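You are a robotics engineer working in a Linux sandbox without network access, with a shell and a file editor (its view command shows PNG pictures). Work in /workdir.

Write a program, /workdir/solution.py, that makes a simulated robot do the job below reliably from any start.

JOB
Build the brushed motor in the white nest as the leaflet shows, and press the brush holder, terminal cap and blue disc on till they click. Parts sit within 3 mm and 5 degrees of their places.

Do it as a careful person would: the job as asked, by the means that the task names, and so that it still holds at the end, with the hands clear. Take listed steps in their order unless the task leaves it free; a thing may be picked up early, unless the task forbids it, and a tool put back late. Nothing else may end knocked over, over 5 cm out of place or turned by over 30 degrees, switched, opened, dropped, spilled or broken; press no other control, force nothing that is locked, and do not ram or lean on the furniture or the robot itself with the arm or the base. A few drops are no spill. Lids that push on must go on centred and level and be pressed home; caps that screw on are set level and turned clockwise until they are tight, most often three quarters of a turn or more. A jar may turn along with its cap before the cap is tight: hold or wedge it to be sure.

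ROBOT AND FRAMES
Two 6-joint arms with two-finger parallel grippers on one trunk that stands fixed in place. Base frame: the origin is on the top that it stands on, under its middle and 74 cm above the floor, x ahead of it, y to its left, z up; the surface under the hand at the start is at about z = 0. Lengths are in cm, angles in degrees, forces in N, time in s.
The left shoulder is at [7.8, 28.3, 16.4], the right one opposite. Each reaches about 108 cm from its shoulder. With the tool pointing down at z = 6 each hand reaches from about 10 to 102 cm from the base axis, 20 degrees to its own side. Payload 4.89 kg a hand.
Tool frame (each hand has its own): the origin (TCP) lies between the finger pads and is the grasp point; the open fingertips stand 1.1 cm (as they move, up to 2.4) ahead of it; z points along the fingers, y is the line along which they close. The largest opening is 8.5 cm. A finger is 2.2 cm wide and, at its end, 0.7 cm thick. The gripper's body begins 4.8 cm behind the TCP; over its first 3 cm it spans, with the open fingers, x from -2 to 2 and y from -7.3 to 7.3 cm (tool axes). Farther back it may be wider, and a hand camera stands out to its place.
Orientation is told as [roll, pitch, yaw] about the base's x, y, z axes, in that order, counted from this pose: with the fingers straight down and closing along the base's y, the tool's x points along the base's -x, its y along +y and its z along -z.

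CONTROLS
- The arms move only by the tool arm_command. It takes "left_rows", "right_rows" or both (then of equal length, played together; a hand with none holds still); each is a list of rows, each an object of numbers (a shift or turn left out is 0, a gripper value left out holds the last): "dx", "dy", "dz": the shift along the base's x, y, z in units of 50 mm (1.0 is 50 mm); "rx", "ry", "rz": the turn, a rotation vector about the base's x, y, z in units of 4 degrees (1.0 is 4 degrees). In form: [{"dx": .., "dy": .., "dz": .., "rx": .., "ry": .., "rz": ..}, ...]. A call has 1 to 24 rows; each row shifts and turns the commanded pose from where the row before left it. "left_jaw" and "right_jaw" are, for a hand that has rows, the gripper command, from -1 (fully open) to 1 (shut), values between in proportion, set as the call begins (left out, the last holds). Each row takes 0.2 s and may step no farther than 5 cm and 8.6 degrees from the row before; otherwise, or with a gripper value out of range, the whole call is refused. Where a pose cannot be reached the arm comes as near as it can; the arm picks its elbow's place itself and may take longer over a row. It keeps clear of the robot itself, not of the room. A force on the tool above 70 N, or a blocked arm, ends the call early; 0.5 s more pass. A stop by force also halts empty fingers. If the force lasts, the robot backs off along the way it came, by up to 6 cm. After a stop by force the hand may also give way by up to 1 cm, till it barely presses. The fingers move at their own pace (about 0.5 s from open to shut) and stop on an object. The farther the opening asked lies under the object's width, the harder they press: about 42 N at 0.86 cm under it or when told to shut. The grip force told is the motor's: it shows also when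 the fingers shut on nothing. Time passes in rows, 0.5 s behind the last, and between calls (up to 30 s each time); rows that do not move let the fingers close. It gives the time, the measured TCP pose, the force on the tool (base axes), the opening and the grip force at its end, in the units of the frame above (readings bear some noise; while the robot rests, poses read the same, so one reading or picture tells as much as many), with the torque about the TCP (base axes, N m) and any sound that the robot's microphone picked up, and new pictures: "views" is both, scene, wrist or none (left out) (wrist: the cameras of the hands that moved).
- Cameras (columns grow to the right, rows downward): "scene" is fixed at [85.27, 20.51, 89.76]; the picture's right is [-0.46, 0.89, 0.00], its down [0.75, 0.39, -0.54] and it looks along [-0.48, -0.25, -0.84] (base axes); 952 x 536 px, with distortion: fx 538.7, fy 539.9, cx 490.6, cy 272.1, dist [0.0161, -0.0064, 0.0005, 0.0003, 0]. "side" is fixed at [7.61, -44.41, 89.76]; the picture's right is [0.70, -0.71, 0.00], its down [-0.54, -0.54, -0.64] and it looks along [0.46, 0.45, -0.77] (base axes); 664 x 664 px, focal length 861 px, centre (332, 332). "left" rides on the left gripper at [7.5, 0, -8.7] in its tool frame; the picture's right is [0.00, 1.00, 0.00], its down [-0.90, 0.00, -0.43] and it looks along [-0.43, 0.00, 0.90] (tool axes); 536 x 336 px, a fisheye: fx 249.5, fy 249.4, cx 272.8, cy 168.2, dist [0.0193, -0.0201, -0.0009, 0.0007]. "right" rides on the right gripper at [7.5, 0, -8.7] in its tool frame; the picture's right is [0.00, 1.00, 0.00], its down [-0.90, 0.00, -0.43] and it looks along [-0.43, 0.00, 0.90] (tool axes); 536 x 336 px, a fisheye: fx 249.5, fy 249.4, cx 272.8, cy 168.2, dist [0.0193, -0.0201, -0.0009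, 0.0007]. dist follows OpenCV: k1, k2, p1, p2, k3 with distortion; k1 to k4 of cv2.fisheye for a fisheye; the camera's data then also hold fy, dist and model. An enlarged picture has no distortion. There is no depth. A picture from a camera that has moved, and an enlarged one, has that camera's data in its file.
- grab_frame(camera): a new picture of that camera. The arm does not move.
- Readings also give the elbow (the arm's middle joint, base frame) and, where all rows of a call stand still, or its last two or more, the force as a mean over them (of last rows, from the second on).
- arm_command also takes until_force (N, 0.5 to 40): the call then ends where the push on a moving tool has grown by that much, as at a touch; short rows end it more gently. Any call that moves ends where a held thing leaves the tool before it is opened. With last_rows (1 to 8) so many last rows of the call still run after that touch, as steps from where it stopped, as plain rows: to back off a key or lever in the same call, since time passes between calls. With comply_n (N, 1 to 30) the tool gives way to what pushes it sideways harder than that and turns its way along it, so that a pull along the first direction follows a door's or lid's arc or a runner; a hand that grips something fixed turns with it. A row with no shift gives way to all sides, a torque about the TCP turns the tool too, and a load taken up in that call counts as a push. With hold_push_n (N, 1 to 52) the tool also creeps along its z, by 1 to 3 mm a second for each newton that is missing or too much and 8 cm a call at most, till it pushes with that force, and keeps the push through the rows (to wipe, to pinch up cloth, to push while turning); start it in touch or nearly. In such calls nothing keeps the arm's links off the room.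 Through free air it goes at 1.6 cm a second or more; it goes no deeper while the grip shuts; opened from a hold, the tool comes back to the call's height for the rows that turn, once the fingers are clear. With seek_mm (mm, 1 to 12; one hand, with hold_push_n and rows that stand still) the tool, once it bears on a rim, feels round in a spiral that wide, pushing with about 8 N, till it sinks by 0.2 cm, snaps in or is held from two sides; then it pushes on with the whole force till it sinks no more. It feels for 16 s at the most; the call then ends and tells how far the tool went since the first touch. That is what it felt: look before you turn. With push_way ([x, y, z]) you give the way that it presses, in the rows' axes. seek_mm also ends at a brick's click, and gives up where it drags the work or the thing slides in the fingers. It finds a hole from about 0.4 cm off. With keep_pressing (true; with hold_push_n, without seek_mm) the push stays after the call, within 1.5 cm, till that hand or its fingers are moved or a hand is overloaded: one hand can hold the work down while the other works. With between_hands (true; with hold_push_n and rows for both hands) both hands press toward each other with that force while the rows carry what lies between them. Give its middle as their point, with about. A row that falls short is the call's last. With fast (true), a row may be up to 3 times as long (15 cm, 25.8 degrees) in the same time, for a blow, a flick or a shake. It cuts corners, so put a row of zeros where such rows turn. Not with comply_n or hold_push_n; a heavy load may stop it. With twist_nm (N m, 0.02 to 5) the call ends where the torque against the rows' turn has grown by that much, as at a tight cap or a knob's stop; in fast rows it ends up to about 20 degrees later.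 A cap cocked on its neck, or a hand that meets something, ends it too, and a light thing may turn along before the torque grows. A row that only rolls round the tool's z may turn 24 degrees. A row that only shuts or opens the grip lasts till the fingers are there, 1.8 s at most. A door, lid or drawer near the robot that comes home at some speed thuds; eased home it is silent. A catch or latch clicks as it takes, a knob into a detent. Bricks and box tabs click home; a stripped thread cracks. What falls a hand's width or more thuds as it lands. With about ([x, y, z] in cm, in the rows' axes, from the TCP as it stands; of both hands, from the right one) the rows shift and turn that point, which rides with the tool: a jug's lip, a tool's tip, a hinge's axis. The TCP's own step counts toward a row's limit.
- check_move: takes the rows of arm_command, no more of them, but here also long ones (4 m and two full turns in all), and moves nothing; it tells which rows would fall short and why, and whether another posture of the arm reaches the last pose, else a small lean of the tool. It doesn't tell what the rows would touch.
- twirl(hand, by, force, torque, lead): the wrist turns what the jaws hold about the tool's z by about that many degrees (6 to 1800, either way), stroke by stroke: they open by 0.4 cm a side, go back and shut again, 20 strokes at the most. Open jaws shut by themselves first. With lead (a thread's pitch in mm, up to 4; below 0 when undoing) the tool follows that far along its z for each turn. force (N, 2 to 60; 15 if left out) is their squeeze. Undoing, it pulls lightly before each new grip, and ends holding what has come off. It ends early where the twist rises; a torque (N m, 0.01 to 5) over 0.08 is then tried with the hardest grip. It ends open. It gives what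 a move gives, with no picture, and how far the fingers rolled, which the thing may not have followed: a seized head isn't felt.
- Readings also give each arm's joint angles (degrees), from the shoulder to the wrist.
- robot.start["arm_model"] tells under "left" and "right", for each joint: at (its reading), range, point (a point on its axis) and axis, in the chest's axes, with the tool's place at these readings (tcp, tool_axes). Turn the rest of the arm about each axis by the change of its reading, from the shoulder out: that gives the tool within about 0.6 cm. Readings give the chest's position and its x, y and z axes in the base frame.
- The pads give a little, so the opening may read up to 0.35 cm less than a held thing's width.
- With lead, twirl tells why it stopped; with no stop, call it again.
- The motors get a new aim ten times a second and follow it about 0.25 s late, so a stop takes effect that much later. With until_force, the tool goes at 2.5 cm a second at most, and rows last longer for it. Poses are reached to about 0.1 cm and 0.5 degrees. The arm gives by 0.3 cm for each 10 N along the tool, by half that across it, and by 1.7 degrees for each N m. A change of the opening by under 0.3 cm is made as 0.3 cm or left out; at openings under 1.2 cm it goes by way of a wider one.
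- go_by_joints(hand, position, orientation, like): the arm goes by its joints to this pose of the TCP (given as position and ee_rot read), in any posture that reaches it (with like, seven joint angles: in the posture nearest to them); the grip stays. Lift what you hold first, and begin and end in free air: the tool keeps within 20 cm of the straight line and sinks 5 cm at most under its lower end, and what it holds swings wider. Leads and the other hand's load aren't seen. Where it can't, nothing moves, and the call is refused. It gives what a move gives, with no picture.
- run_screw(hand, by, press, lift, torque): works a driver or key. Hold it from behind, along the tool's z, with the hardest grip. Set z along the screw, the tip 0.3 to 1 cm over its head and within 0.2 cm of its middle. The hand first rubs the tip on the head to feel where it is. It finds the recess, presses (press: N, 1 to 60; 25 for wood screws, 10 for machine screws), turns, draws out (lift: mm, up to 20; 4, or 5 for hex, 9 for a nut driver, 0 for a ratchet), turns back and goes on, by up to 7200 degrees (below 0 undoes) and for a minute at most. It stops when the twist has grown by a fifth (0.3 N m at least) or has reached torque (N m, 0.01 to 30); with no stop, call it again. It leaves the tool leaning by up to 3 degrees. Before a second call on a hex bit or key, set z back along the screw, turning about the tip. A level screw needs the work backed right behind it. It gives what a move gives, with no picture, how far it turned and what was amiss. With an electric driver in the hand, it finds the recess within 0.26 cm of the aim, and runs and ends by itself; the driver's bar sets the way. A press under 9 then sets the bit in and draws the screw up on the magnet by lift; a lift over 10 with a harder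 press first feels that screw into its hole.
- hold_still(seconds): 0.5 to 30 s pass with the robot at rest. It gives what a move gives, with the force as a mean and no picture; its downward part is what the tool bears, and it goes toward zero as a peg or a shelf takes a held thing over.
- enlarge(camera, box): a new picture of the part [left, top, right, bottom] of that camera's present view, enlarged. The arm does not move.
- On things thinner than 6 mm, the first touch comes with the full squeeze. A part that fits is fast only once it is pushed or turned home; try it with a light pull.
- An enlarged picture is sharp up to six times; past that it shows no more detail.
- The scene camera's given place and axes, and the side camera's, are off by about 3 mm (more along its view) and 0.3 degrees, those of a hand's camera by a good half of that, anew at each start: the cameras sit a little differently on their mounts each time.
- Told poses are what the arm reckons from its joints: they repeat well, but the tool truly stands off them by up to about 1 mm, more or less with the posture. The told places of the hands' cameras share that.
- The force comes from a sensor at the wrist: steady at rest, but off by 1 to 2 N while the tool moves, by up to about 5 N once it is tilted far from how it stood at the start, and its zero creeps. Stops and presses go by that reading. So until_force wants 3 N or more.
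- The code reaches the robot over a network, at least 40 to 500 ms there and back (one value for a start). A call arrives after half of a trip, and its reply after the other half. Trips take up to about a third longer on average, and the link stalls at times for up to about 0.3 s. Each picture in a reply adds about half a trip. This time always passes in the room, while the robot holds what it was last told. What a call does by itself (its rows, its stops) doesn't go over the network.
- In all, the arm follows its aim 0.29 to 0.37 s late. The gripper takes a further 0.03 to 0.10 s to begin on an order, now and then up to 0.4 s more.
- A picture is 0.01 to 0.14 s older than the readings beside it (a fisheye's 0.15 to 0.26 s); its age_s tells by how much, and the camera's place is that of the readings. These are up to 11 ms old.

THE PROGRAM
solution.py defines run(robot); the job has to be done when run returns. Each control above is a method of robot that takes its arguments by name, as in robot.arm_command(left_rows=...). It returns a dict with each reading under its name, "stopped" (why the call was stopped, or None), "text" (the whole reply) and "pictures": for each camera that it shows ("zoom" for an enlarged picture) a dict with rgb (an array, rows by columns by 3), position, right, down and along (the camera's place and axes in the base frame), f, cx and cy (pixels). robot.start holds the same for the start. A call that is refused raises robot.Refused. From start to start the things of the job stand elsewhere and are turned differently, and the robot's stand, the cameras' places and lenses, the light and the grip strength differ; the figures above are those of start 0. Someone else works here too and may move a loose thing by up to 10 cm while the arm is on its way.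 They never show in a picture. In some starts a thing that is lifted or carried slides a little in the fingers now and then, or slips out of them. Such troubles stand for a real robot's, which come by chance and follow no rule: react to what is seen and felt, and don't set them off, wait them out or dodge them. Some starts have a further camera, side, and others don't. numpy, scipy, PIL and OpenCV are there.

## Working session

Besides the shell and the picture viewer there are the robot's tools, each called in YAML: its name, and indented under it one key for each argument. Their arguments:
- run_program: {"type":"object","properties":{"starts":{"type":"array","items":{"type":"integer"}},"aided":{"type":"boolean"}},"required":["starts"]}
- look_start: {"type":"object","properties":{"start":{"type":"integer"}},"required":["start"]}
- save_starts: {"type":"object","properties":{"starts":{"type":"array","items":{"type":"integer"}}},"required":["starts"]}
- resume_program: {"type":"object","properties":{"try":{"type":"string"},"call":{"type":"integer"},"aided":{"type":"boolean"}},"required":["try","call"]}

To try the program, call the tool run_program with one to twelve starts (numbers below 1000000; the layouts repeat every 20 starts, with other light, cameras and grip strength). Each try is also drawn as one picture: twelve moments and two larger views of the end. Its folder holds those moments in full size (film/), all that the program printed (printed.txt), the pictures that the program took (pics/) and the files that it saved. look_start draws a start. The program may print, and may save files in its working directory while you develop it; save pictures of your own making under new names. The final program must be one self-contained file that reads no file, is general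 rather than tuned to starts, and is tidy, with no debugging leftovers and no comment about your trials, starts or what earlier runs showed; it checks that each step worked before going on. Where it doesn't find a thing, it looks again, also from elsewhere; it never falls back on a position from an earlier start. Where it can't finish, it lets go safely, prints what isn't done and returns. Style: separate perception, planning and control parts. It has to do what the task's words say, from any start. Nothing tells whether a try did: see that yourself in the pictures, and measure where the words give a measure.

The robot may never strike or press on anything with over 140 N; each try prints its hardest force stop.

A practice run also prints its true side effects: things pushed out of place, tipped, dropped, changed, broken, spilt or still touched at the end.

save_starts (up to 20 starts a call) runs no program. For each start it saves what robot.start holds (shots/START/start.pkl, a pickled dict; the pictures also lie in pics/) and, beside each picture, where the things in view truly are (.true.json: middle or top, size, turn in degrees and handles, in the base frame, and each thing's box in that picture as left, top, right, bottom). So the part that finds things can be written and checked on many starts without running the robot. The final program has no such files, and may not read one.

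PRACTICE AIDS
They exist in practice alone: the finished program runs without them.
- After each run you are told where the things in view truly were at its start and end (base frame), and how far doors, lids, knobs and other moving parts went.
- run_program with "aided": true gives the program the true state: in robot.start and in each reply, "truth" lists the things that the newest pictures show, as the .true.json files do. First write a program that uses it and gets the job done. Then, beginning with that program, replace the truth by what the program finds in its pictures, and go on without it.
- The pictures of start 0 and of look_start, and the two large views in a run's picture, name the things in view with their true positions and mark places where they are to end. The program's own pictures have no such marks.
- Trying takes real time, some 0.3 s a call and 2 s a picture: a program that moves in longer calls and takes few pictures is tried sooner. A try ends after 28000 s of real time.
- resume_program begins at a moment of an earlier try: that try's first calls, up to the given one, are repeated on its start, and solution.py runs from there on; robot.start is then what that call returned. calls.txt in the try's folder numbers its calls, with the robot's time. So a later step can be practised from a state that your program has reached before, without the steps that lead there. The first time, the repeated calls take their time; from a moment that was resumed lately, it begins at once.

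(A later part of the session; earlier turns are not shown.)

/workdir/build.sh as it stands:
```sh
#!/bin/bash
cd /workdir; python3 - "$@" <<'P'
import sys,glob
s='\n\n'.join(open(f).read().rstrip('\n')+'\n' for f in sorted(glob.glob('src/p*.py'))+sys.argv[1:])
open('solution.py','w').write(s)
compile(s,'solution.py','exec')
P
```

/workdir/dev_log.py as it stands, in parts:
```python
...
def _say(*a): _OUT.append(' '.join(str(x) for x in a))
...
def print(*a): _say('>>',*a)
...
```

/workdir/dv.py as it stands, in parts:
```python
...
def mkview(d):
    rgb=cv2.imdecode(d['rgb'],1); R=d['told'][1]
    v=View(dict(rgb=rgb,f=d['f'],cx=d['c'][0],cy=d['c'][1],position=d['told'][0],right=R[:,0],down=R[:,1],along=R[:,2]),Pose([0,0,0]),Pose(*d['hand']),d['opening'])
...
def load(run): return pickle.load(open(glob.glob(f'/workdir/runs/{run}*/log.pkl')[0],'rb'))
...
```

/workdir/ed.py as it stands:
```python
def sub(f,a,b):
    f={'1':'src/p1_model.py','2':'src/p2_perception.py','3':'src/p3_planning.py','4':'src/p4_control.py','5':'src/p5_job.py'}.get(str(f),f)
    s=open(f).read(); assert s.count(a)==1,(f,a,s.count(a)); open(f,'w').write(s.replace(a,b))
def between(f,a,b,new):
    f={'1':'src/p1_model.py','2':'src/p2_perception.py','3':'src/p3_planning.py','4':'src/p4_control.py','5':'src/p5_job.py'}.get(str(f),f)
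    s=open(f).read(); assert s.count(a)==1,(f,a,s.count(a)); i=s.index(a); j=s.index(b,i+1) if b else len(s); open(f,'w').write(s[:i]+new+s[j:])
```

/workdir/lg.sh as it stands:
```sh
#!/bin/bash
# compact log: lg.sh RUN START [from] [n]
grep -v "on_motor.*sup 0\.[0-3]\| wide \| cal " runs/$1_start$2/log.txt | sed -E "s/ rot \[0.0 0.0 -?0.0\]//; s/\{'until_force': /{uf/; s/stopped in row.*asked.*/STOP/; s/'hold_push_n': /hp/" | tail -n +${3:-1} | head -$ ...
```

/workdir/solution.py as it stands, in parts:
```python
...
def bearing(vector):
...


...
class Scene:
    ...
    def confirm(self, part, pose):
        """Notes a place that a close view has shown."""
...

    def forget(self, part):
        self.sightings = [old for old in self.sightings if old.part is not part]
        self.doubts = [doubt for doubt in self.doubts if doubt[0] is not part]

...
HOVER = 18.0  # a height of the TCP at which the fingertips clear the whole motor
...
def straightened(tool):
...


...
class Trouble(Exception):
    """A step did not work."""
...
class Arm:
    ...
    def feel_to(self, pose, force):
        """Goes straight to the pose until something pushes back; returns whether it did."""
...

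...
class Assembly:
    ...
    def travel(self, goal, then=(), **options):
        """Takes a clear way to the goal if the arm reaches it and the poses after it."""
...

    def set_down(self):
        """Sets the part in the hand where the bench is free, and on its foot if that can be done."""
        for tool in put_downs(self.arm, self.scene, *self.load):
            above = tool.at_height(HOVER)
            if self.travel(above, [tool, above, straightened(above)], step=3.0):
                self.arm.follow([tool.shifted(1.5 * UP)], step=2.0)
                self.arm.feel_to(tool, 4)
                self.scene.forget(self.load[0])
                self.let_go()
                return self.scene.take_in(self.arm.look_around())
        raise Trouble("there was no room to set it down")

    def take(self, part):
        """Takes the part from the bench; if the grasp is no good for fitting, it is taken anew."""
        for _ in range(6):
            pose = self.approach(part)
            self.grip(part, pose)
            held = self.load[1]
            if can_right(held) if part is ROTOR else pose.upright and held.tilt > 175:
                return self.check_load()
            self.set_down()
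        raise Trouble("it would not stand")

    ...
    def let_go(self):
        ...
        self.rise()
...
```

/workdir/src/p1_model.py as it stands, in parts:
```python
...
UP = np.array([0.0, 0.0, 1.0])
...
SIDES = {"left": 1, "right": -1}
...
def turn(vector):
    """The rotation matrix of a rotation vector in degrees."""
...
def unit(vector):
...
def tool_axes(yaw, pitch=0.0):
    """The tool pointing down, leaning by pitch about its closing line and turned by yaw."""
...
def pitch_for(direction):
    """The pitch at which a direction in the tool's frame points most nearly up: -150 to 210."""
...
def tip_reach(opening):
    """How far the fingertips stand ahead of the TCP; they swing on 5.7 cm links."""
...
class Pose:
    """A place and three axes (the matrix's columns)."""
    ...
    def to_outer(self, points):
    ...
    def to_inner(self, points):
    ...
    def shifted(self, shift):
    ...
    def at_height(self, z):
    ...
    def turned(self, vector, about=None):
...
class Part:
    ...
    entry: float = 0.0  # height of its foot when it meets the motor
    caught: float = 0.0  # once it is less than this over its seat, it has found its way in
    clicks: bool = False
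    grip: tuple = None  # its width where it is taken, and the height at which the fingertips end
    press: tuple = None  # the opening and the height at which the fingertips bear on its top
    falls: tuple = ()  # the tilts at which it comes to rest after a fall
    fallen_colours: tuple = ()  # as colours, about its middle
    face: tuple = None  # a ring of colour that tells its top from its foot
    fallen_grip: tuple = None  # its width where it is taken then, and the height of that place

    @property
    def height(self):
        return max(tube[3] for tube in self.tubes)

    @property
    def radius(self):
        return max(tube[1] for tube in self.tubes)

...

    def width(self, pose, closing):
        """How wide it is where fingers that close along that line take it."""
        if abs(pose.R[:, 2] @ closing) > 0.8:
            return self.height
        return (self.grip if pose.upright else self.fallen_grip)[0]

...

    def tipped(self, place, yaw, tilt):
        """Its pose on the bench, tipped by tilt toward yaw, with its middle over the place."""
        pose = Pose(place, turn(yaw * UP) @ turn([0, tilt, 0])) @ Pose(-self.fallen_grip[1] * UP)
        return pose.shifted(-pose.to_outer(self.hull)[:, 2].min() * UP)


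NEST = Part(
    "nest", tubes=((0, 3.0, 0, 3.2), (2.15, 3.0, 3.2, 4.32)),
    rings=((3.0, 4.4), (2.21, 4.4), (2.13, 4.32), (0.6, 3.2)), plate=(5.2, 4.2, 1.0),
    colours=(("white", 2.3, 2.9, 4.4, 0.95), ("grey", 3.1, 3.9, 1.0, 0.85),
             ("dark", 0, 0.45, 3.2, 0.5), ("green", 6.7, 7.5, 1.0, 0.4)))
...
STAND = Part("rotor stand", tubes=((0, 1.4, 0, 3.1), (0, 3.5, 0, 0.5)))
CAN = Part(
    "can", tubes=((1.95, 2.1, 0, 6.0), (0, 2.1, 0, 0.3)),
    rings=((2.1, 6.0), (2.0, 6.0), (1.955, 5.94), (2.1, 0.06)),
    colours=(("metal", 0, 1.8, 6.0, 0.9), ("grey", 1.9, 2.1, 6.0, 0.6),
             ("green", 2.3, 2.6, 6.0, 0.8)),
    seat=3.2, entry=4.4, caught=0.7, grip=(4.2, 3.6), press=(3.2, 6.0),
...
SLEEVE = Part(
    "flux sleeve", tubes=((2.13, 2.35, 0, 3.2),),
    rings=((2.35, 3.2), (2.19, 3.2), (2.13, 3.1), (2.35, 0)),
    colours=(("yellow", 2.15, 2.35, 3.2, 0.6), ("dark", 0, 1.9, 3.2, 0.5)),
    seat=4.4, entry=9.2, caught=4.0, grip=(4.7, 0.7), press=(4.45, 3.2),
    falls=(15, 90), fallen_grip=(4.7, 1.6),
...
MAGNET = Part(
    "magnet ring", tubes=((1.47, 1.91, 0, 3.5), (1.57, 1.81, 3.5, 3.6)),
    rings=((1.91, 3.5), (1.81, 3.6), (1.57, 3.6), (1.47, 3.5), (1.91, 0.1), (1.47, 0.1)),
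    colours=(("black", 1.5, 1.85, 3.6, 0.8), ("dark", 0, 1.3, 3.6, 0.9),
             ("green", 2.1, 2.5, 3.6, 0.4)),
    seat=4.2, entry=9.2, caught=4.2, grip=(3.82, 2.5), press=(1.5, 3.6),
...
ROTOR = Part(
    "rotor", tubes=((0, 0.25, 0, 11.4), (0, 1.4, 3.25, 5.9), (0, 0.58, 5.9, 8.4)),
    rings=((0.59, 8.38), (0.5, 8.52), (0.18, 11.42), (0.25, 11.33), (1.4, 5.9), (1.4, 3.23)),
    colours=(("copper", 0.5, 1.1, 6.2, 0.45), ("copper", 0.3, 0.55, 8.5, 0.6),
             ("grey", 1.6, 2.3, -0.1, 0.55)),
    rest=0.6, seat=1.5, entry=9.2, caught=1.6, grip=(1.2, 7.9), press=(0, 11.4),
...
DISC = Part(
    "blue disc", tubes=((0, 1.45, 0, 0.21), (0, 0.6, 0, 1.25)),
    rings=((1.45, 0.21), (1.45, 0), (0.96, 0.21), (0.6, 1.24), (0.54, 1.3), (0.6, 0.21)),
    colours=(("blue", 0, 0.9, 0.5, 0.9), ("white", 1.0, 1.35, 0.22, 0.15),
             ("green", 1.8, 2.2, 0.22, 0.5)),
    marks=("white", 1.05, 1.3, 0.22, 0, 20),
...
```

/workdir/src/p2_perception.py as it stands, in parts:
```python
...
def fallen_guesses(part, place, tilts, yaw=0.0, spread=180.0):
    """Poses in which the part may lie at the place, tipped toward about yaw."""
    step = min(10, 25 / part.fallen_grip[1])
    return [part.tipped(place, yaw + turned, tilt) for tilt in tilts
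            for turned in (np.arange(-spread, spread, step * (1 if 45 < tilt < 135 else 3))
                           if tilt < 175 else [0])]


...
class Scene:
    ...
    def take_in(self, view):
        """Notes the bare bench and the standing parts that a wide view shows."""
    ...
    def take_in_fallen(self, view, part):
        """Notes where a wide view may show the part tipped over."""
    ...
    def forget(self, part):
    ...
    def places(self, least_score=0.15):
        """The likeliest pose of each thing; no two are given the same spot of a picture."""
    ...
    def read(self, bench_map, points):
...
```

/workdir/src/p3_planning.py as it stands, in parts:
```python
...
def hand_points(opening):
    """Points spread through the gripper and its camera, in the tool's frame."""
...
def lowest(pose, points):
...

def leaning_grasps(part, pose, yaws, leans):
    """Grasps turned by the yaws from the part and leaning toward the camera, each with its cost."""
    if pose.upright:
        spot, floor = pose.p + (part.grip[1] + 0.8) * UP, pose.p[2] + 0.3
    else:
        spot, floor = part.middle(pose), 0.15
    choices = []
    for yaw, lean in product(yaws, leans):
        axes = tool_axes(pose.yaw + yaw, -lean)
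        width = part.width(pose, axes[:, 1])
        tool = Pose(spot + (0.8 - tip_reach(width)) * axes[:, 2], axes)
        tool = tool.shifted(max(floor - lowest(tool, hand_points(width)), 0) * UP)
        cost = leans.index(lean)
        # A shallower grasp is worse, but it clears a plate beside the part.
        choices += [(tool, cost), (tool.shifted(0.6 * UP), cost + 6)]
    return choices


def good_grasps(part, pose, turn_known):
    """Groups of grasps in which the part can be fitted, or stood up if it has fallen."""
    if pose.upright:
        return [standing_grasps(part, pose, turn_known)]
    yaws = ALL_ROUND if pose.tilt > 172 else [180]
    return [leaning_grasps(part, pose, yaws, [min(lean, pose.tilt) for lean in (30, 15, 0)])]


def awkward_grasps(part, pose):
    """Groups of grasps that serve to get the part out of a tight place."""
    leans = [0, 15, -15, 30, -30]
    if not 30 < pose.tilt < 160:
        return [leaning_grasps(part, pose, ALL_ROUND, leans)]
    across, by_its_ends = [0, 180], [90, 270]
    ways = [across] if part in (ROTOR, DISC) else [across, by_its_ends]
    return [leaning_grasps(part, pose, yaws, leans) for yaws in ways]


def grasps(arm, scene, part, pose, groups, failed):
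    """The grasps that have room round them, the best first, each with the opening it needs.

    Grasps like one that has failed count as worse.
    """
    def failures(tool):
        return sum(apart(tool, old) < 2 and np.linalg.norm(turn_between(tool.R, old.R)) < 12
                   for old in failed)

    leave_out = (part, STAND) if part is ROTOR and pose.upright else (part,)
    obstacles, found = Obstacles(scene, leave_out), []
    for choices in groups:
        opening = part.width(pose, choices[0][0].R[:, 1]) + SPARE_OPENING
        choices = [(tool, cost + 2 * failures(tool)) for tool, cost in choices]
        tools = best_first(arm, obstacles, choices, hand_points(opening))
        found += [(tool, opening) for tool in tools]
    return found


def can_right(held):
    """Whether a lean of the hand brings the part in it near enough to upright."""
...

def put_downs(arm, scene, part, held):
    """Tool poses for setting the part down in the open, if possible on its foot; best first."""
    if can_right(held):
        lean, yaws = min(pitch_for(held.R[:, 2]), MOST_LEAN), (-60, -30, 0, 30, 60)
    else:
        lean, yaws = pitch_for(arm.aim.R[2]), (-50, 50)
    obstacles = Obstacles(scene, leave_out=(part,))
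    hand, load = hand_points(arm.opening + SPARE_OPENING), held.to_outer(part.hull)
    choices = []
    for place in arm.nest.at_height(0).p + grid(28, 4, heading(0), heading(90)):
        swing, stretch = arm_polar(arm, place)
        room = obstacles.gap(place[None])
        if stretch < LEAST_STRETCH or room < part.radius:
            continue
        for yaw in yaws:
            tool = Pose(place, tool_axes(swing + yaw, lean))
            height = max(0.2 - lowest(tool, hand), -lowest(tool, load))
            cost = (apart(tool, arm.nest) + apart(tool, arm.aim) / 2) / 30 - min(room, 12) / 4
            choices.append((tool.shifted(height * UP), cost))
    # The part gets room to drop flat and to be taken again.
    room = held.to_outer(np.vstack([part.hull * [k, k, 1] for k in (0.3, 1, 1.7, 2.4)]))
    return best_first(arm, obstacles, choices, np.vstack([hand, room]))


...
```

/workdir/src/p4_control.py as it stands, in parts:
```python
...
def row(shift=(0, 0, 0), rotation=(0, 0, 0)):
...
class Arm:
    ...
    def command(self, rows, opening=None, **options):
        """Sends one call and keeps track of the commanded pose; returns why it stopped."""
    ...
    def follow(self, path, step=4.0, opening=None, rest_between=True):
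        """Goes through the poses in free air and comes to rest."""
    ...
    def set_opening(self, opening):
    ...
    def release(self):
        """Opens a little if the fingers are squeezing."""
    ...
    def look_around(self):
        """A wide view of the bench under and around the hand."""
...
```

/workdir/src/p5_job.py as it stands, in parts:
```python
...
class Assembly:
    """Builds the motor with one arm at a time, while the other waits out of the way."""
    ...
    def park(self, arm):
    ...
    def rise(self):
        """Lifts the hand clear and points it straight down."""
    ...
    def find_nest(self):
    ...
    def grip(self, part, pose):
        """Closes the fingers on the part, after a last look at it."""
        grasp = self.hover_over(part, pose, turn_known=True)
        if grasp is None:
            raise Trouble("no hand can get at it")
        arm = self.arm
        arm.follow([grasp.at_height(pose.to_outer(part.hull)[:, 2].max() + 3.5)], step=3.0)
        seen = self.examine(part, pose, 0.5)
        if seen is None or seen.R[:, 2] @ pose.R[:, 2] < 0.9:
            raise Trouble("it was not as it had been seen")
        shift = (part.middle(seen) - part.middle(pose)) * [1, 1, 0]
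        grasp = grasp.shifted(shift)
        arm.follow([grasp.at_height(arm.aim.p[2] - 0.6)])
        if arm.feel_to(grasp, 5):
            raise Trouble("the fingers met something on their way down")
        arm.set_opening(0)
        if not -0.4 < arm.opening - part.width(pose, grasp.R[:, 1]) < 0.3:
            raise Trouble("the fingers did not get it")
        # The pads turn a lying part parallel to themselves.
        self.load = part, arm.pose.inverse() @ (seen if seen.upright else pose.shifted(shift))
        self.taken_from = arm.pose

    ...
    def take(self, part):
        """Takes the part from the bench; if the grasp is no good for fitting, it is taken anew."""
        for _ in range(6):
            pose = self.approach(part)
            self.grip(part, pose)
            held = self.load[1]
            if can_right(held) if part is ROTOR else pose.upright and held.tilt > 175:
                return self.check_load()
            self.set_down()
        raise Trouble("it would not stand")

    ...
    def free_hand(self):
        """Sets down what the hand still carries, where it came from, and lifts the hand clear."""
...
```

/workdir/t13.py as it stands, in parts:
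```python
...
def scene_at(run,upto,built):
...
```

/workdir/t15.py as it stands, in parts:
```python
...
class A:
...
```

View /workdir/pics/m.png

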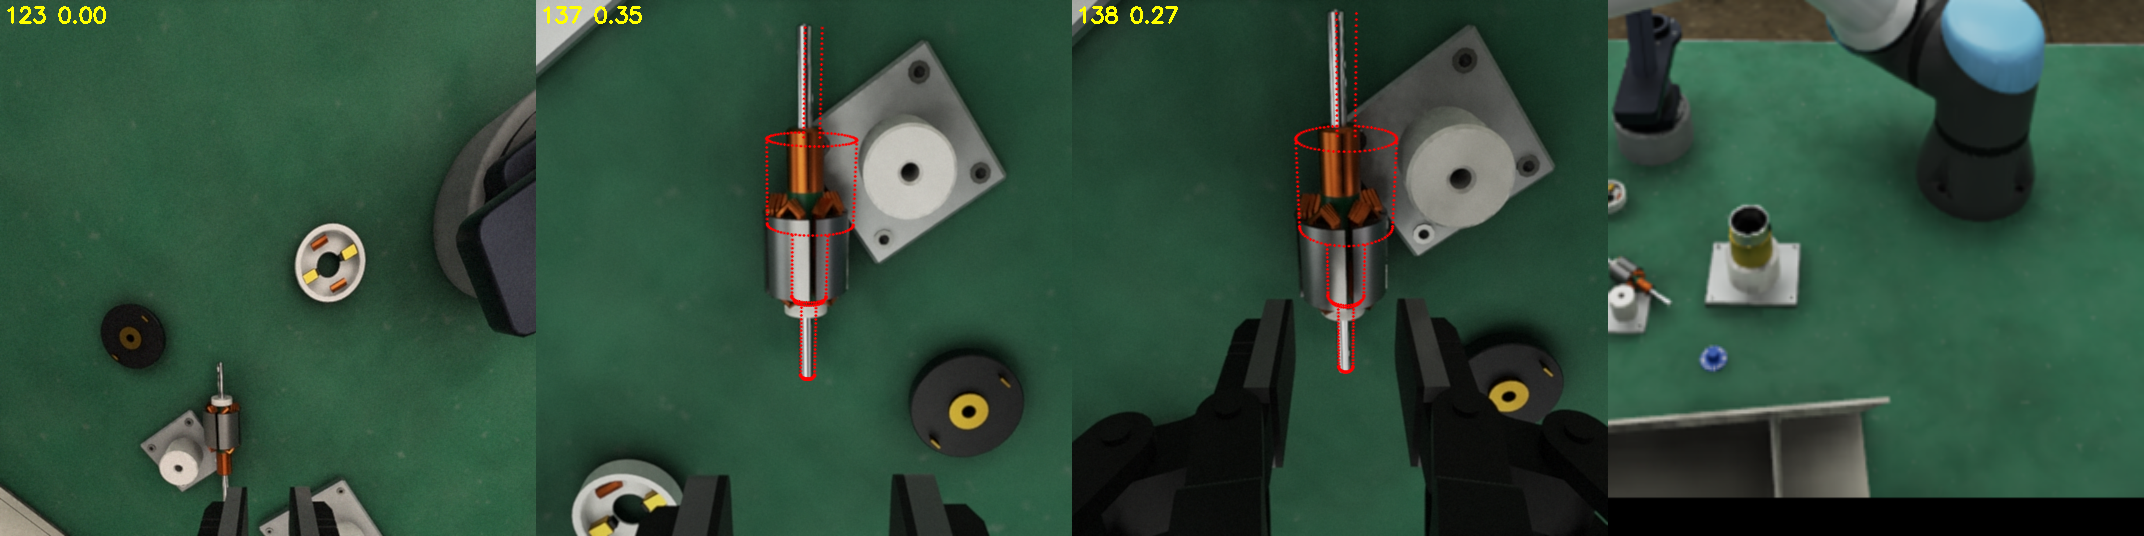

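```bash
cd /workdir && cat > e11.py <<'E'
from ed import *
import re
sub(1,'''    fallen_grip: tuple = None  # its width where it is taken then, and the height of that place
''','''    fallen_grips: tuple = ()  # where it can be taken then, the best first: width, height
''')
between(1,'    def width(self','    def tipped(','''    def width(self, pose, tool):
        """How wide it is where the tool's fingers take it."""
        if abs(pose.R[:, 2] @ tool.R[:, 1]) > 0.8:
            return self.height
        grips = [self.grip] if pose.upright else self.fallen_grips
        return min(grips, key=lambda grip: abs(grip[1] - pose.to_inner(tool.p)[2]))[0]

    def middle(self, pose):
        """The point about which it is searched for and taken when it has fallen."""
        return pose.to_outer(self.fallen_grips[0][1] * UP)

''')
sub(1,'''        pose = Pose(place, turn(yaw * UP) @ turn([0, tilt, 0])) @ Pose(-self.fallen_grip[1] * UP)
''','''        pose = Pose(place, turn(yaw * UP) @ turn([0, tilt, 0]))
        pose = pose.shifted(place - self.middle(pose))
''')
s=open('src/p1_model.py').read()
s=re.sub(r'fallen_grip=(\([0-9., ]+\))',r'fallen_grips=(\1,)',s)
open('src/p1_model.py','w').write(s)
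sub(1,'''    falls=(90,), fallen_grips=((1.2, 7.9),), fallen_colours=''','''    falls=(90,), fallen_grips=((1.2, 7.9), (2.8, 4.6)),
    fallen_colours=''')
sub(2,"25 / part.fallen_grip[1])","25 / part.fallen_grips[0][1])")
between(3,'def leaning_grasps','def good_grasps','''def leaning_grasps(part, pose, yaws, leans, grip_number=0):
    """Grasps turned by the yaws from the part and leaning toward the camera, with their costs."""
    if pose.upright:
        spot, floor = pose.p + (part.grip[1] + 0.8) * UP, pose.p[2] + 0.3
    else:
        spot, floor = pose.to_outer(part.fallen_grips[grip_number][1] * UP), 0.15
    choices = []
    for yaw, lean in product(yaws, leans):
        tool = Pose(spot, tool_axes(pose.yaw + yaw, -lean))
        width = part.width(pose, tool)
        tool = tool @ Pose([0, 0, 0.8 - tip_reach(width)])
        tool = tool.shifted(max(floor - lowest(tool, hand_points(width)), 0) * UP)
        cost = leans.index(lean)
        # A shallower grasp is worse, but it clears a plate beside the part.
        choices += [(tool, cost), (tool.shifted(0.6 * UP), cost + 6)]
    return choices


''')
sub(3,'''    ways = [across] if part in (ROTOR, DISC) else [across, by_its_ends]
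    return [leaning_grasps(part, pose, yaws, leans) for yaws in ways]
''','''    groups = [leaning_grasps(part, pose, across, leans, number)
              for number in range(len(part.fallen_grips))]
    if part not in (ROTOR, DISC):
        groups.append(leaning_grasps(part, pose, by_its_ends, leans))
    return groups
''')
sub(3,"part.width(pose, choices[0][0].R[:, 1])","part.width(pose, choices[0][0])")
sub(3,'''def put_downs(''','''def can_fit(part, pose, held, width):
    """Whether a part that was taken from that pose can be fitted as it is held."""
    if part is ROTOR:  # it cannot stand on the bench, so it goes in with a leaning hand if need be
        return can_right(held) and width < ROTOR.grip[0] + 0.5
    return pose.upright and held.tilt > 175


def put_downs(''')
sub(3,"    if can_right(held):\n        lean, yaws","    if can_right(held) and part is not ROTOR:\n        lean, yaws")
sub(5,"part.width(pose, grasp.R[:, 1])","part.width(pose, grasp)")
sub(5,'''            held = self.load[1]
            if can_right(held) if part is ROTOR else pose.upright and held.tilt > 175:
''','''            if can_fit(part, pose, self.load[1], self.arm.opening):
''')
E
python3 e11.py && grep -n "fallen_grip\b" src/*; cat > t19.py <<'E'
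from t13 import *
from t15 import A
sc,L=scene_at('028_start1',136,None); sc.built=[CAN,SLEEVE,MAGNET]; sc.forget(ROTOR)
for i in range(128,137): sc.take_in_fallen(mkview(L[i]['view']),ROTOR)
pose=sc.places()[ROTOR]; print(ROTOR.middle(pose),pose.tilt,pose.yaw,sc.places()[STAND].p)
for side in SIDES:
    a=A(side,sc.fixtures[NEST])
    print(side,len(grasps(a,sc,ROTOR,pose,good_grasps(ROTOR,pose,True),[])),[(round(t.yaw),round(180-t.tilt),round(t.p[2],1),o) for t,o in grasps(a,sc,ROTOR,pose,awkward_grasps(ROTOR,pose),[])])
E
python3 t19.py; grep -n "105[5-9]\.\|106[0-9]\." runs/028_start1/calls.txt
```

```text
[24.714  3.165  1.406] 90.5336669574248 55.515989896971774 [26.972  0.902  0.   ]
left 0 [(-124, 0, np.float64(3.0), 4.3), (56, 0, np.float64(3.0), 4.3), (56, 15, np.float64(3.0), 4.3), (-124, 15, np.float64(3.0), 4.3), (-124, 0, np.float64(3.6), 4.3), (56, 0, np.float64(3.6), 4.3), (56, 15, np.float64(3.6), 4.3), (-124, 15, np.float64(3.6), 4.3)]
right 0 [(56, 0, np.float64(3.0), 4.3), (56, 15, np.float64(3.0), 4.3), (56, 0, np.float64(3.6), 4.3), (56, 15, np.float64(3.6), 4.3)]
845:845 1056.2 s arm_command
846:846 1057.3 s arm_command
847:847 1057.4 s grab_frame
848:848 1057.5 s grab_frame
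849:849 1057.7 s grab_frame
850:850 1058.8 s arm_command
851:851 1060.1 s arm_command
852:852 1060.2 s enlarge
853:853 1060.7 s check_move
854:854 1062.6 s arm_command
855:855 1062.6 s enlarge
856:856 1063.8 s check_move
857:857 1067.7 s arm_command
858:858 1067.8 s enlarge
859:859 1069.1 s check_move
```

```bash
cd /workdir && cat > dev_rot.py <<'E'
# experiment: the rotor is let fall just after it has left its stand; only the recovery is run
_gr=Assembly.grip
def _grip(self,part,pose):
    _gr(self,part,pose); _say('  grasp',part.name,f'tilt {pose.tilt:.0f} lean {pitch_for(self.arm.aim.R[2]):.0f} need {pitch_for(self.load[1].R[:,2]):.0f} o {self.arm.opening}')
Assembly.grip=_grip
def _build(self):
    self.park(self.idle); self.find_nest(); self.take(ROTOR); arm=self.arm
    rng=np.random.default_rng(int(abs(arm.robot.start['right_position'][0]*100)))
    up=arm.aim.at_height(20.3); way=unit((arm.nest.p-up.p)*[1,1,0])
    arm.follow([up,up.shifted(way*rng.uniform(.3,5)).turned([0,rng.uniform(-6,6),0])],step=3.0)
    arm.release(); arm.command([row()]*6); arm.set_opening(0); self.load=None
    self.free_hand(); self.scene.take_in(arm.look_around())
    for _ in range(4):
        try:
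            self.take(ROTOR); self.rise(); print('GOT: it'); return
        except Trouble as t:
            print(f'again: {t}'); self.free_hand(); self.scene.take_in(self.arm.look_around())
Assembly.build=_build
E
./build.sh dev_log.py dev_rot.py
```

```text
(no output)
```

run_program:
  starts: [1,2,4,5,7,8,10,12]
  aided: true

```text
start 1: the program ran to its end; ended at 239 s after 137 calls; force stops 0; side effects: bm rotor is still touched; picture: runs/029_start1/film.png
truly, at the start (base frame, cm): large motor can middle [29.6, 18.9, 3.0], turned -96.0 degrees; flux sleeve middle [2.3, 19.4, 1.6], turned 63.0 degrees; ferrite magnet ring middle [19.2, 3.9, 1.8], turned -146.0 degrees; large wound rotor middle [27.0, 1.0, 6.3], turned -90.0 degrees; brush holder middle [11.0, -4.1, 0.8], turned 175.0 degrees; terminal cap middle [24.2, -7.8, 0.8], turned -169.0 degrees; speed sensor disc middle [32.5, 11.5, 0.7], turned -118.0 degrees; leaflet middle [49.9, 7.2, 13.3], turned -84.0 degrees; parts bin middle [55.5, 63.0, 3.0], turned -93.0 degrees
truly, at the end (base frame, cm): large motor can middle [29.8, 19.1, 3.0], turned -97.0 degrees; flux sleeve middle [2.3, 19.4, 1.6], turned 63.0 degrees; ferrite magnet ring middle [19.2, 3.9, 1.8], turned -146.0 degrees; large wound rotor middle [23.9, 34.2, 15.2], turned -49.0 degrees; brush holder middle [11.0, -4.1, 0.8], turned 175.0 degrees; terminal cap middle [24.2, -7.8, 0.8], turned -169.0 degrees; speed sensor disc middle [38.3, 14.0, 0.7], turned -132.0 degrees; leaflet middle [49.9, 7.2, 13.3], turned -84.0 degrees
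GOT: it

start 2: the program ran to its end; ended at 249 s after 141 calls; force stops 0; side effects: bm rotor is still touched; picture: runs/029_start2/film.png
truly, at the start (base frame, cm): large motor can middle [20.3, 19.0, 3.0], turned 128.0 degrees; flux sleeve middle [10.7, 14.9, 1.6], turned -15.0 degrees; ferrite magnet ring middle [25.7, 31.6, 1.8], turned 60.0 degrees; large wound rotor middle [22.0, -9.0, 6.3], turned -90.0 degrees; brush holder middle [27.6, -1.9, 0.8], turned 37.0 degrees; terminal cap middle [22.6, -19.1, 0.8], turned -46.0 degrees; speed sensor disc middle [14.3, -5.1, 0.7], turned 23.0 degrees; parts bin middle [50.5, 53.0, 3.0], turned -93.0 degrees; leaflet middle [43.4, 4.2, 13.3], turned -94.0 degrees
truly, at the end (base frame, cm): large motor can middle [20.3, 19.0, 3.0], turned 128.0 degrees; flux sleeve middle [10.7, 14.9, 1.6], turned -15.0 degrees; ferrite magnet ring middle [25.7, 31.6, 1.8], turned 60.0 degrees; large wound rotor middle [-0.3, 26.2, 16.4], turned 40.0 degrees; brush holder middle [27.6, -1.9, 0.8], turned 37.0 degrees; terminal cap middle [22.6, -19.1, 0.8], turned -46.0 degrees; speed sensor disc middle [14.3, -5.1, 0.7], turned 23.0 degrees
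GOT: it

start 4: the program ran to its end; ended at 165 s after 99 calls; force stops 0; side effects: bm rotor is still touched; picture: runs/029_start4/film.png
truly, at the start (base frame, cm): large motor can middle [26.0, -11.2, 3.0], turned -36.0 degrees; flux sleeve middle [24.4, 6.9, 1.6], turned -175.0 degrees; ferrite magnet ring middle [25.3, 15.1, 1.8], turned 26.0 degrees; large wound rotor middle [42.0, -19.0, 6.3], turned -90.0 degrees; brush holder middle [40.0, 7.2, 0.8], turned -88.0 degrees; terminal cap middle [47.9, -9.6, 0.8], turned 118.0 degrees; speed sensor disc middle [9.4, -17.6, 0.7], turned -30.0 degrees; leaflet middle [62.5, -8.1, 13.3], turned -89.0 degrees; parts bin middle [70.5, -53.0, 3.0], turned -87.0 degrees
truly, at the end (base frame, cm): large motor can middle [26.0, -11.2, 3.0], turned -36.0 degrees; flux sleeve middle [24.4, 6.9, 1.6], turned -175.0 degrees; ferrite magnet ring middle [25.3, 15.1, 1.8], turned 26.0 degrees; large wound rotor middle [32.0, -19.9, 16.5], turned -62.0 degrees; brush holder middle [40.0, 7.2, 0.8], turned -88.0 degrees; terminal cap middle [47.9, -9.6, 0.8], turned 118.0 degrees; speed sensor disc middle [9.4, -17.6, 0.7], turned -30.0 degrees; leaflet middle [62.5, -8.1, 13.3], turned -89.0 degrees
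GOT: it

start 5: the program ran to its end; ended at 170 s after 100 calls; force stops 0; side effects: bm rotor is still touched; picture: runs/029_start5/film.png
truly, at the start (base frame, cm): large motor can middle [25.4, 22.8, 3.0], turned 71.0 degrees; flux sleeve middle [17.5, 19.8, 1.6], turned -5.0 degrees; ferrite magnet ring middle [11.4, 6.5, 1.8], turned 48.0 degrees; large wound rotor middle [27.0, -4.0, 6.3], turned -90.0 degrees; brush holder middle [34.2, -8.8, 0.8], turned -102.0 degrees; terminal cap middle [6.4, -10.3, 0.8], turned 141.0 degrees; speed sensor disc middle [14.3, -15.6, 0.7], turned 73.0 degrees; leaflet middle [41.8, 22.3, 13.3], turned -83.0 degrees; parts bin middle [55.5, 58.0, 3.0], turned -93.0 degrees; parts bin middle [55.5, -38.0, 3.0], turned -87.0 degrees
truly, at the end (base frame, cm): large motor can middle [25.4, 22.8, 3.0], turned 71.0 degrees; flux sleeve middle [17.5, 19.8, 1.6], turned -5.0 degrees; ferrite magnet ring middle [11.4, 6.5, 1.8], turned 48.0 degrees; large wound rotor middle [19.7, -11.0, 16.4], turned -42.0 degrees; brush holder middle [34.2, -8.8, 0.8], turned -102.0 degrees; terminal cap middle [6.4, -10.3, 0.8], turned 141.0 degrees; speed sensor disc middle [14.3, -15.6, 0.7], turned 73.0 degrees; leaflet middle [41.8, 22.3, 13.3], turned -83.0 degrees
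GOT: it

start 7: the program ran to its end; ended at 167 s after 96 calls; force stops 0; side effects: bm rotor is still touched; picture: runs/029_start7/film.png
truly, at the start (base frame, cm): large motor can middle [43.6, -7.8, 3.0], turned -126.0 degrees; flux sleeve middle [31.7, 10.2, 1.6], turned 94.0 degrees; ferrite magnet ring middle [35.9, 17.5, 1.8], turned 162.0 degrees; large wound rotor middle [42.0, -19.0, 6.3], turned -90.0 degrees; brush holder middle [13.5, 1.8, 0.8], turned -6.0 degrees; terminal cap middle [27.7, -34.2, 0.8], turned -85.0 degrees; speed sensor disc middle [25.4, 6.7, 0.7], turned -38.0 degrees; parts bin middle [70.5, 43.0, 3.0], turned -93.0 degrees; leaflet middle [63.2, 1.8, 13.3], turned -74.0 degrees
truly, at the end (base frame, cm): large motor can middle [43.6, -7.8, 3.0], turned -126.0 degrees; flux sleeve middle [31.7, 10.2, 1.6], turned 94.0 degrees; ferrite magnet ring middle [35.9, 17.5, 1.8], turned 162.0 degrees; large wound rotor middle [52.0, -16.0, 15.7], turned 172.0 degrees; brush holder middle [13.5, 1.8, 0.8], turned -6.0 degrees; terminal cap middle [27.7, -34.2, 0.8], turned -85.0 degrees; speed sensor disc middle [25.4, 6.7, 0.7], turned -38.0 degrees; leaflet middle [63.2, 1.8, 13.3], turned -74.0 degrees; parts bin middle [70.5, -53.0, 3.0], turned -87.0 degrees
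GOT: it

start 8: the program ran to its end; ended at 286 s after 142 calls; force stops 0; side effects: bm rotor is still touched; picture: runs/029_start8/film.png
truly, at the start (base frame, cm): large motor can middle [27.6, -4.0, 3.0], turned -160.0 degrees; flux sleeve middle [38.5, 20.8, 1.6], turned 160.0 degrees; ferrite magnet ring middle [28.4, 33.3, 1.8], turned 169.0 degrees; large wound rotor middle [37.0, -4.0, 6.3], turned -90.0 degrees; brush holder middle [34.4, -21.7, 0.8], turned -58.0 degrees; terminal cap middle [41.7, 8.8, 0.8], turned 96.0 degrees; speed sensor disc middle [22.9, -13.7, 0.7], turned -43.0 degrees; leaflet middle [58.4, 13.2, 13.3], turned -96.0 degrees; parts bin middle [65.5, -38.0, 3.0], turned -87.0 degrees; parts bin middle [65.5, 58.0, 3.0], turned -93.0 degrees
truly, at the end (base frame, cm): large motor can middle [27.6, -4.0, 3.0], turned -160.0 degrees; flux sleeve middle [38.5, 20.8, 1.6], turned 160.0 degrees; ferrite magnet ring middle [28.4, 33.3, 1.8], turned 169.0 degrees; large wound rotor middle [18.9, 23.1, 15.1], turned 100.0 degrees; brush holder middle [34.4, -21.7, 0.8], turned -58.0 degrees; terminal cap middle [41.7, 8.8, 0.8], turned 96.0 degrees; speed sensor disc middle [22.9, -13.7, 0.7], turned -43.0 degrees; leaflet middle [58.6, 13.2, 13.3], turned -96.0 degrees
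GOT: it

start 10: the program ran to its end; ended at 160 s after 91 calls; force stops 0; side effects: bm rotor is still touched; picture: runs/029_start10/film.png
truly, at the start (base frame, cm): large motor can middle [29.4, 21.0, 3.0], turned 166.0 degrees; flux sleeve middle [27.4, 37.0, 1.6], turned -94.0 degrees; ferrite magnet ring middle [12.4, 22.8, 1.8], turned -124.0 degrees; large wound rotor middle [27.0, -4.0, 6.3], turned -90.0 degrees; brush holder middle [32.3, -12.2, 0.8], turned 142.0 degrees; terminal cap middle [21.9, -18.9, 0.8], turned 23.0 degrees; speed sensor disc middle [12.5, 16.0, 0.7], turned -101.0 degrees; leaflet middle [49.2, 10.5, 13.3], turned -91.0 degrees
truly, at the end (base frame, cm): large motor can middle [29.4, 21.0, 3.0], turned 166.0 degrees; flux sleeve middle [27.4, 37.0, 1.6], turned -94.0 degrees; ferrite magnet ring middle [12.4, 22.8, 1.8], turned -124.0 degrees; large wound rotor middle [36.7, 12.0, 15.8], turned -38.0 degrees; brush holder middle [32.3, -12.2, 0.8], turned 142.0 degrees; terminal cap middle [21.9, -18.9, 0.8], turned 23.0 degrees; speed sensor disc middle [12.5, 16.0, 0.7], turned -101.0 degrees; leaflet middle [49.2, 10.5, 13.3], turned -91.0 degrees
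GOT: it

start 12: the program ran to its end; ended at 152 s after 91 calls; force stops 0; side effects: bm rotor is still touched; picture: runs/029_start12/film.png
truly, at the start (base frame, cm): large motor can middle [40.6, 4.0, 3.0], turned 106.0 degrees; flux sleeve middle [32.8, 40.2, 1.6], turned 171.0 degrees; ferrite magnet ring middle [10.6, 14.2, 1.8], turned -136.0 degrees; large wound rotor middle [37.0, -4.0, 6.3], turned -90.0 degrees; brush holder middle [37.2, -12.1, 0.8], turned -48.0 degrees; terminal cap middle [15.9, 6.8, 0.8], turned 68.0 degrees; speed sensor disc middle [22.3, 15.0, 0.7], turned -6.0 degrees; leaflet middle [60.0, 18.1, 13.3], turned -99.0 degrees; parts bin middle [65.5, -38.0, 3.0], turned -87.0 degrees; parts bin middle [65.5, 58.0, 3.0], turned -93.0 degrees
truly, at the end (base frame, cm): large motor can middle [40.6, 4.0, 3.0], turned 106.0 degrees; flux sleeve middle [32.8, 40.2, 1.6], turned 171.0 degrees; ferrite magnet ring middle [10.6, 14.2, 1.8], turned -136.0 degrees; large wound rotor middle [27.3, -7.1, 15.1], turned -112.0 degrees; brush holder middle [37.2, -12.1, 0.8], turned -48.0 degrees; terminal cap middle [15.9, 6.8, 0.8], turned 68.0 degrees; speed sensor disc middle [22.3, 15.0, 0.7], turned -6.0 degrees; leaflet middle [60.0, 18.1, 13.3], turned -99.0 degrees
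GOT: it
```

```bash
cd /workdir && for s in 8 1 2; do ./lg.sh 029 $s 7 | cut -c1-130; echo; done
```

```text
   t85 r [35.52 -0.05 20.23] yaw 45 o 2.67 F [0.3 0.0 0.3]   heard: thud
   t88 r [35.52 -0.05 20.22] yaw 45 o 0.0 F [0.5 0.0 0.2]  
  found 0.54@[46 -1]t88 0.48@[46 -1]t91 0.48@[46 -1]t91 0.47@[46 -1]t91 0.44@[46 -1]t90 0.36@[44 3]t88 0.27@[44 3]t90 0.25@[46 -4]
#18 fallen rotor [45.7 -1.2 1.4] t88 y-64 -> [45.7 -1.2 1.3] t92 y-64 sup 0.49
#19 fallen rotor [45.7 -1.2 1.3] t92 y-64 -> [45.7 -1.3 1.2] t91 y-65 sup 0.46
   t175 r [43.97 2.39 2.76] yaw -64 o 4.28 F [0.0 -0.2 0.6] {uf5} 
   t177 r [43.96 2.39 2.77] yaw -64 o 2.75 F [-0.2 -0.3 0.9]  
  grasp rotor tilt 92 lean -30 need -122 o 2.75
   t189 r [16.04 22.05 2.84] yaw 19 o 2.75 F [-0.1 0.0 0.3] {uf4} 
  found 0.53@[20 23]t90 0.46@[20 23]t90 0.40@[20 23]t90 0.10@[63 12]t0 0.04@[19 23]t0
#30 fallen rotor [19.9 23.4 1.4] t90 y19 -> [19.8 23.4 1.3] t90 y18 sup 0.48
#31 fallen rotor [19.8 23.4 1.3] t90 y18 -> [19.9 23.4 1.3] t91 y18 sup 0.67
   t278 r [20.71 23.68 2.91] yaw -162 o 2.67 F [0.0 0.0 -0.1] {uf5} 
   t279 r [20.71 23.68 2.92] yaw -162 o 1.2 F [-0.4 -0.7 0.6]  
  grasp rotor tilt 90 lean -30 need 60 o 1.2
>> GOT: it
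>> The motor is built.
real 780

   t76 r [26.38 2.45 20.24] yaw 60 o 0.0 F [1.0 -1.0 0.9]  
  found 0.49@[30 15]t90 0.48@[31 14]t90 0.46@[30 15]t89 0.43@[30 15]t90 0.32@[30 18]t0 0.27@[29 18]t91 0.06@[28 15]t0 0.05@[31 16]
#18 fallen rotor [29.7 15.1 1.4] t90 y153 -> [29.7 15.1 1.3] t89 y154 sup 0.41
#19 fallen rotor [29.7 15.1 1.3] t89 y154 -> [29.7 15.1 1.3] t90 y154 sup 0.43
   t149 r [32.69 13.69 2.84] yaw -26 o 4.29 F [-0.3 0.1 0.1] {uf5} 
   t150 r [32.68 13.69 2.85] yaw -26 o 2.75 F [-0.6 -0.3 0.6]  
  grasp rotor tilt 89 lean 0 need 89 o 2.75
   t159 r [26.00 34.86 2.96] yaw 16 o 2.75 F [0.2 0.6 1.8] {uf4} 
  found 0.47@[23 34]t90 0.46@[23 34]t90 0.43@[23 34]t89 0.12@[25 33]t0
#30 fallen rotor [22.8 33.9 1.4] t90 y-164 -> [22.9 33.9 1.4] t90 y-165 sup 0.49
#31 fallen rotor [22.9 33.9 1.4] t90 y-165 -> [22.8 33.9 1.4] t90 y-164 sup 0.68
   t233 r [22.05 33.75 2.79] yaw 15 o 2.75 F [0.4 -0.6 0.0] {uf5} 
   t234 r [22.05 33.75 2.79] yaw 15 o 1.19 F [0.3 -0.2 0.1]  
  grasp rotor tilt 90 lean -30 need 60 o 1.19
>> GOT: it
>> The motor is built.
real 723

   t75 r [21.14 -6.41 20.28] yaw 45 o 2.68 F [0.5 0.1 0.4]   heard: thud
   t78 r [21.14 -6.42 20.27] yaw 45 o 0.0 F [0.4 0.2 0.4]  
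  found 0.61@[25 0]t89 0.59@[25 0]t91 0.58@[25 0]t90 0.52@[25 0]t90 0.47@[25 0]t90 0.26@[26 -2]t0 0.18@[23 -3]t89 0.13@[23 -4]t90
#18 fallen rotor [25.4 0.4 1.4] t89 y56 -> [25.4 0.5 1.3] t89 y55 sup 0.42
#19 fallen rotor [25.4 0.5 1.3] t89 y55 -> [25.4 0.5 1.4] t90 y56 sup 0.59
   t156 r [23.03 -2.79 3.34] yaw 55 o 4.28 F [-0.1 0.3 0.6] {uf5} 
   t158 r [23.03 -2.80 3.35] yaw 55 o 2.79 F [0.3 0.4 0.4]  
  grasp rotor tilt 89 lean -30 need -120 o 2.79
   t168 r [1.02 24.92 3.42] yaw -227 o 2.79 F [-0.5 0.3 0.7] {uf4} 
  found 0.48@[-2 28]t90 0.15@[2 25]t89 0.07@[2 26]t0
#30 fallen rotor [-1.7 27.8 1.4] t90 y133 -> [-1.7 27.8 1.4] t90 y131 sup 0.39
#31 fallen rotor [-1.7 27.8 1.4] t90 y131 -> [-1.7 27.8 1.4] t89 y133 sup 0.56
   t245 r [-1.67 27.83 3.01] yaw -49 o 2.68 F [-0.6 -0.4 -0.5] {uf5} 
   t246 r [-1.66 27.83 3.01] yaw -49 o 1.16 F [-0.3 -0.1 -0.4]  
  grasp rotor tilt 90 lean -0 need 90 o 1.16
>> GOT: it
>> The motor is built.
real 767
```

```bash
cd /workdir && python3 - <<'E'
from ed import *
between(5,'    def set_down','    def take(','''    def set_down(self):
        """Sets the part in the hand where the bench is free, on its foot if that can be done."""
        part, held = self.load
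        for tool in put_downs(self.arm, self.scene, part, held):
            above = tool.at_height(HOVER)
            if self.travel(above, [tool, above, straightened(above)], step=3.0):
                self.arm.follow([tool.shifted(1.5 * UP)], step=2.0)
                self.arm.feel_to(tool, 4)
                self.scene.note_put_down(part, self.arm.pose @ held)
                self.let_go()
                return self.scene.take_in(self.arm.look_around())
        raise Trouble("there was no room to set it down")

''')
sub(2,'''    def forget(self, part):''','''    def note_put_down(self, part, pose):
        """Notes that the part is let go in that pose; unless it lies, it is yet to settle."""
        self.forget(part)
        if abs(pose.tilt - 90) < 10:
            self.confirm(part, part.tipped(part.middle(pose), bearing(pose.R[:, 2]), 90))

    def forget(self, part):''')
E
./build.sh; awk 'length>100{print FILENAME":"FNR": "$0}' src/*.py; python3 -m pyflakes solution.py 2>&1 | head
```

```text
src/p1_model.py:176:         return np.array([outer * heading(angle) + height * UP for _, outer, bottom, top in self.tubes
src/p2_perception.py:84:         across = normals[..., 0] ** 2 * xx + 2 * normals.prod(axis=-1) * xy + normals[..., 1] ** 2 * yy
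src/p2_perception.py:277:         values, support = fit_outlines([outline], lambda v: [view.camera.inverse() @ start.shifted(v)],
src/p2_perception.py:289:     points = np.linspace(inner, outer, 12)[:, None, None] * np.array([*map(heading, first + angles)])
src/p2_perception.py:369:     places, match = likeness(view, colours, view.camera.at_height(height).p, 0.75 * view.camera.p[2])
src/p2_perception.py:380:         return Outline(view, SHAFT_HOLE, top).scores(top, grid(0.4, 0.04, *top.R.T[:2])).max() > 0.55
src/p2_perception.py:416:         """Points on the line from the bench through what was seen, most of the way to the camera."""
src/p2_perception.py:463:         self.cells = np.dstack([*(np.indices(self.SIZE) + self.CORNER[:, None, None]), 0 * self.bare])
src/p3_planning.py:87:     elbow = end + FOREARM * turn(math.degrees(math.acos(np.clip(cosine, -1, 1))) * across) @ unit(back)
src/p5_job.py:30:         self.arm.follow(arc_path(self.arm, *arm_polar(self.arm, [32, 0, 0])), 4.8, rest_between=False)
src/p5_job.py:57:         """Looks over the bench from place after place until the things are found; returns the views."""
src/p5_job.py:123:         """Brings a hand over the part; returns its pose for the grasp, or None if none gets at it."""
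python3.13: No module named pyflakes
```

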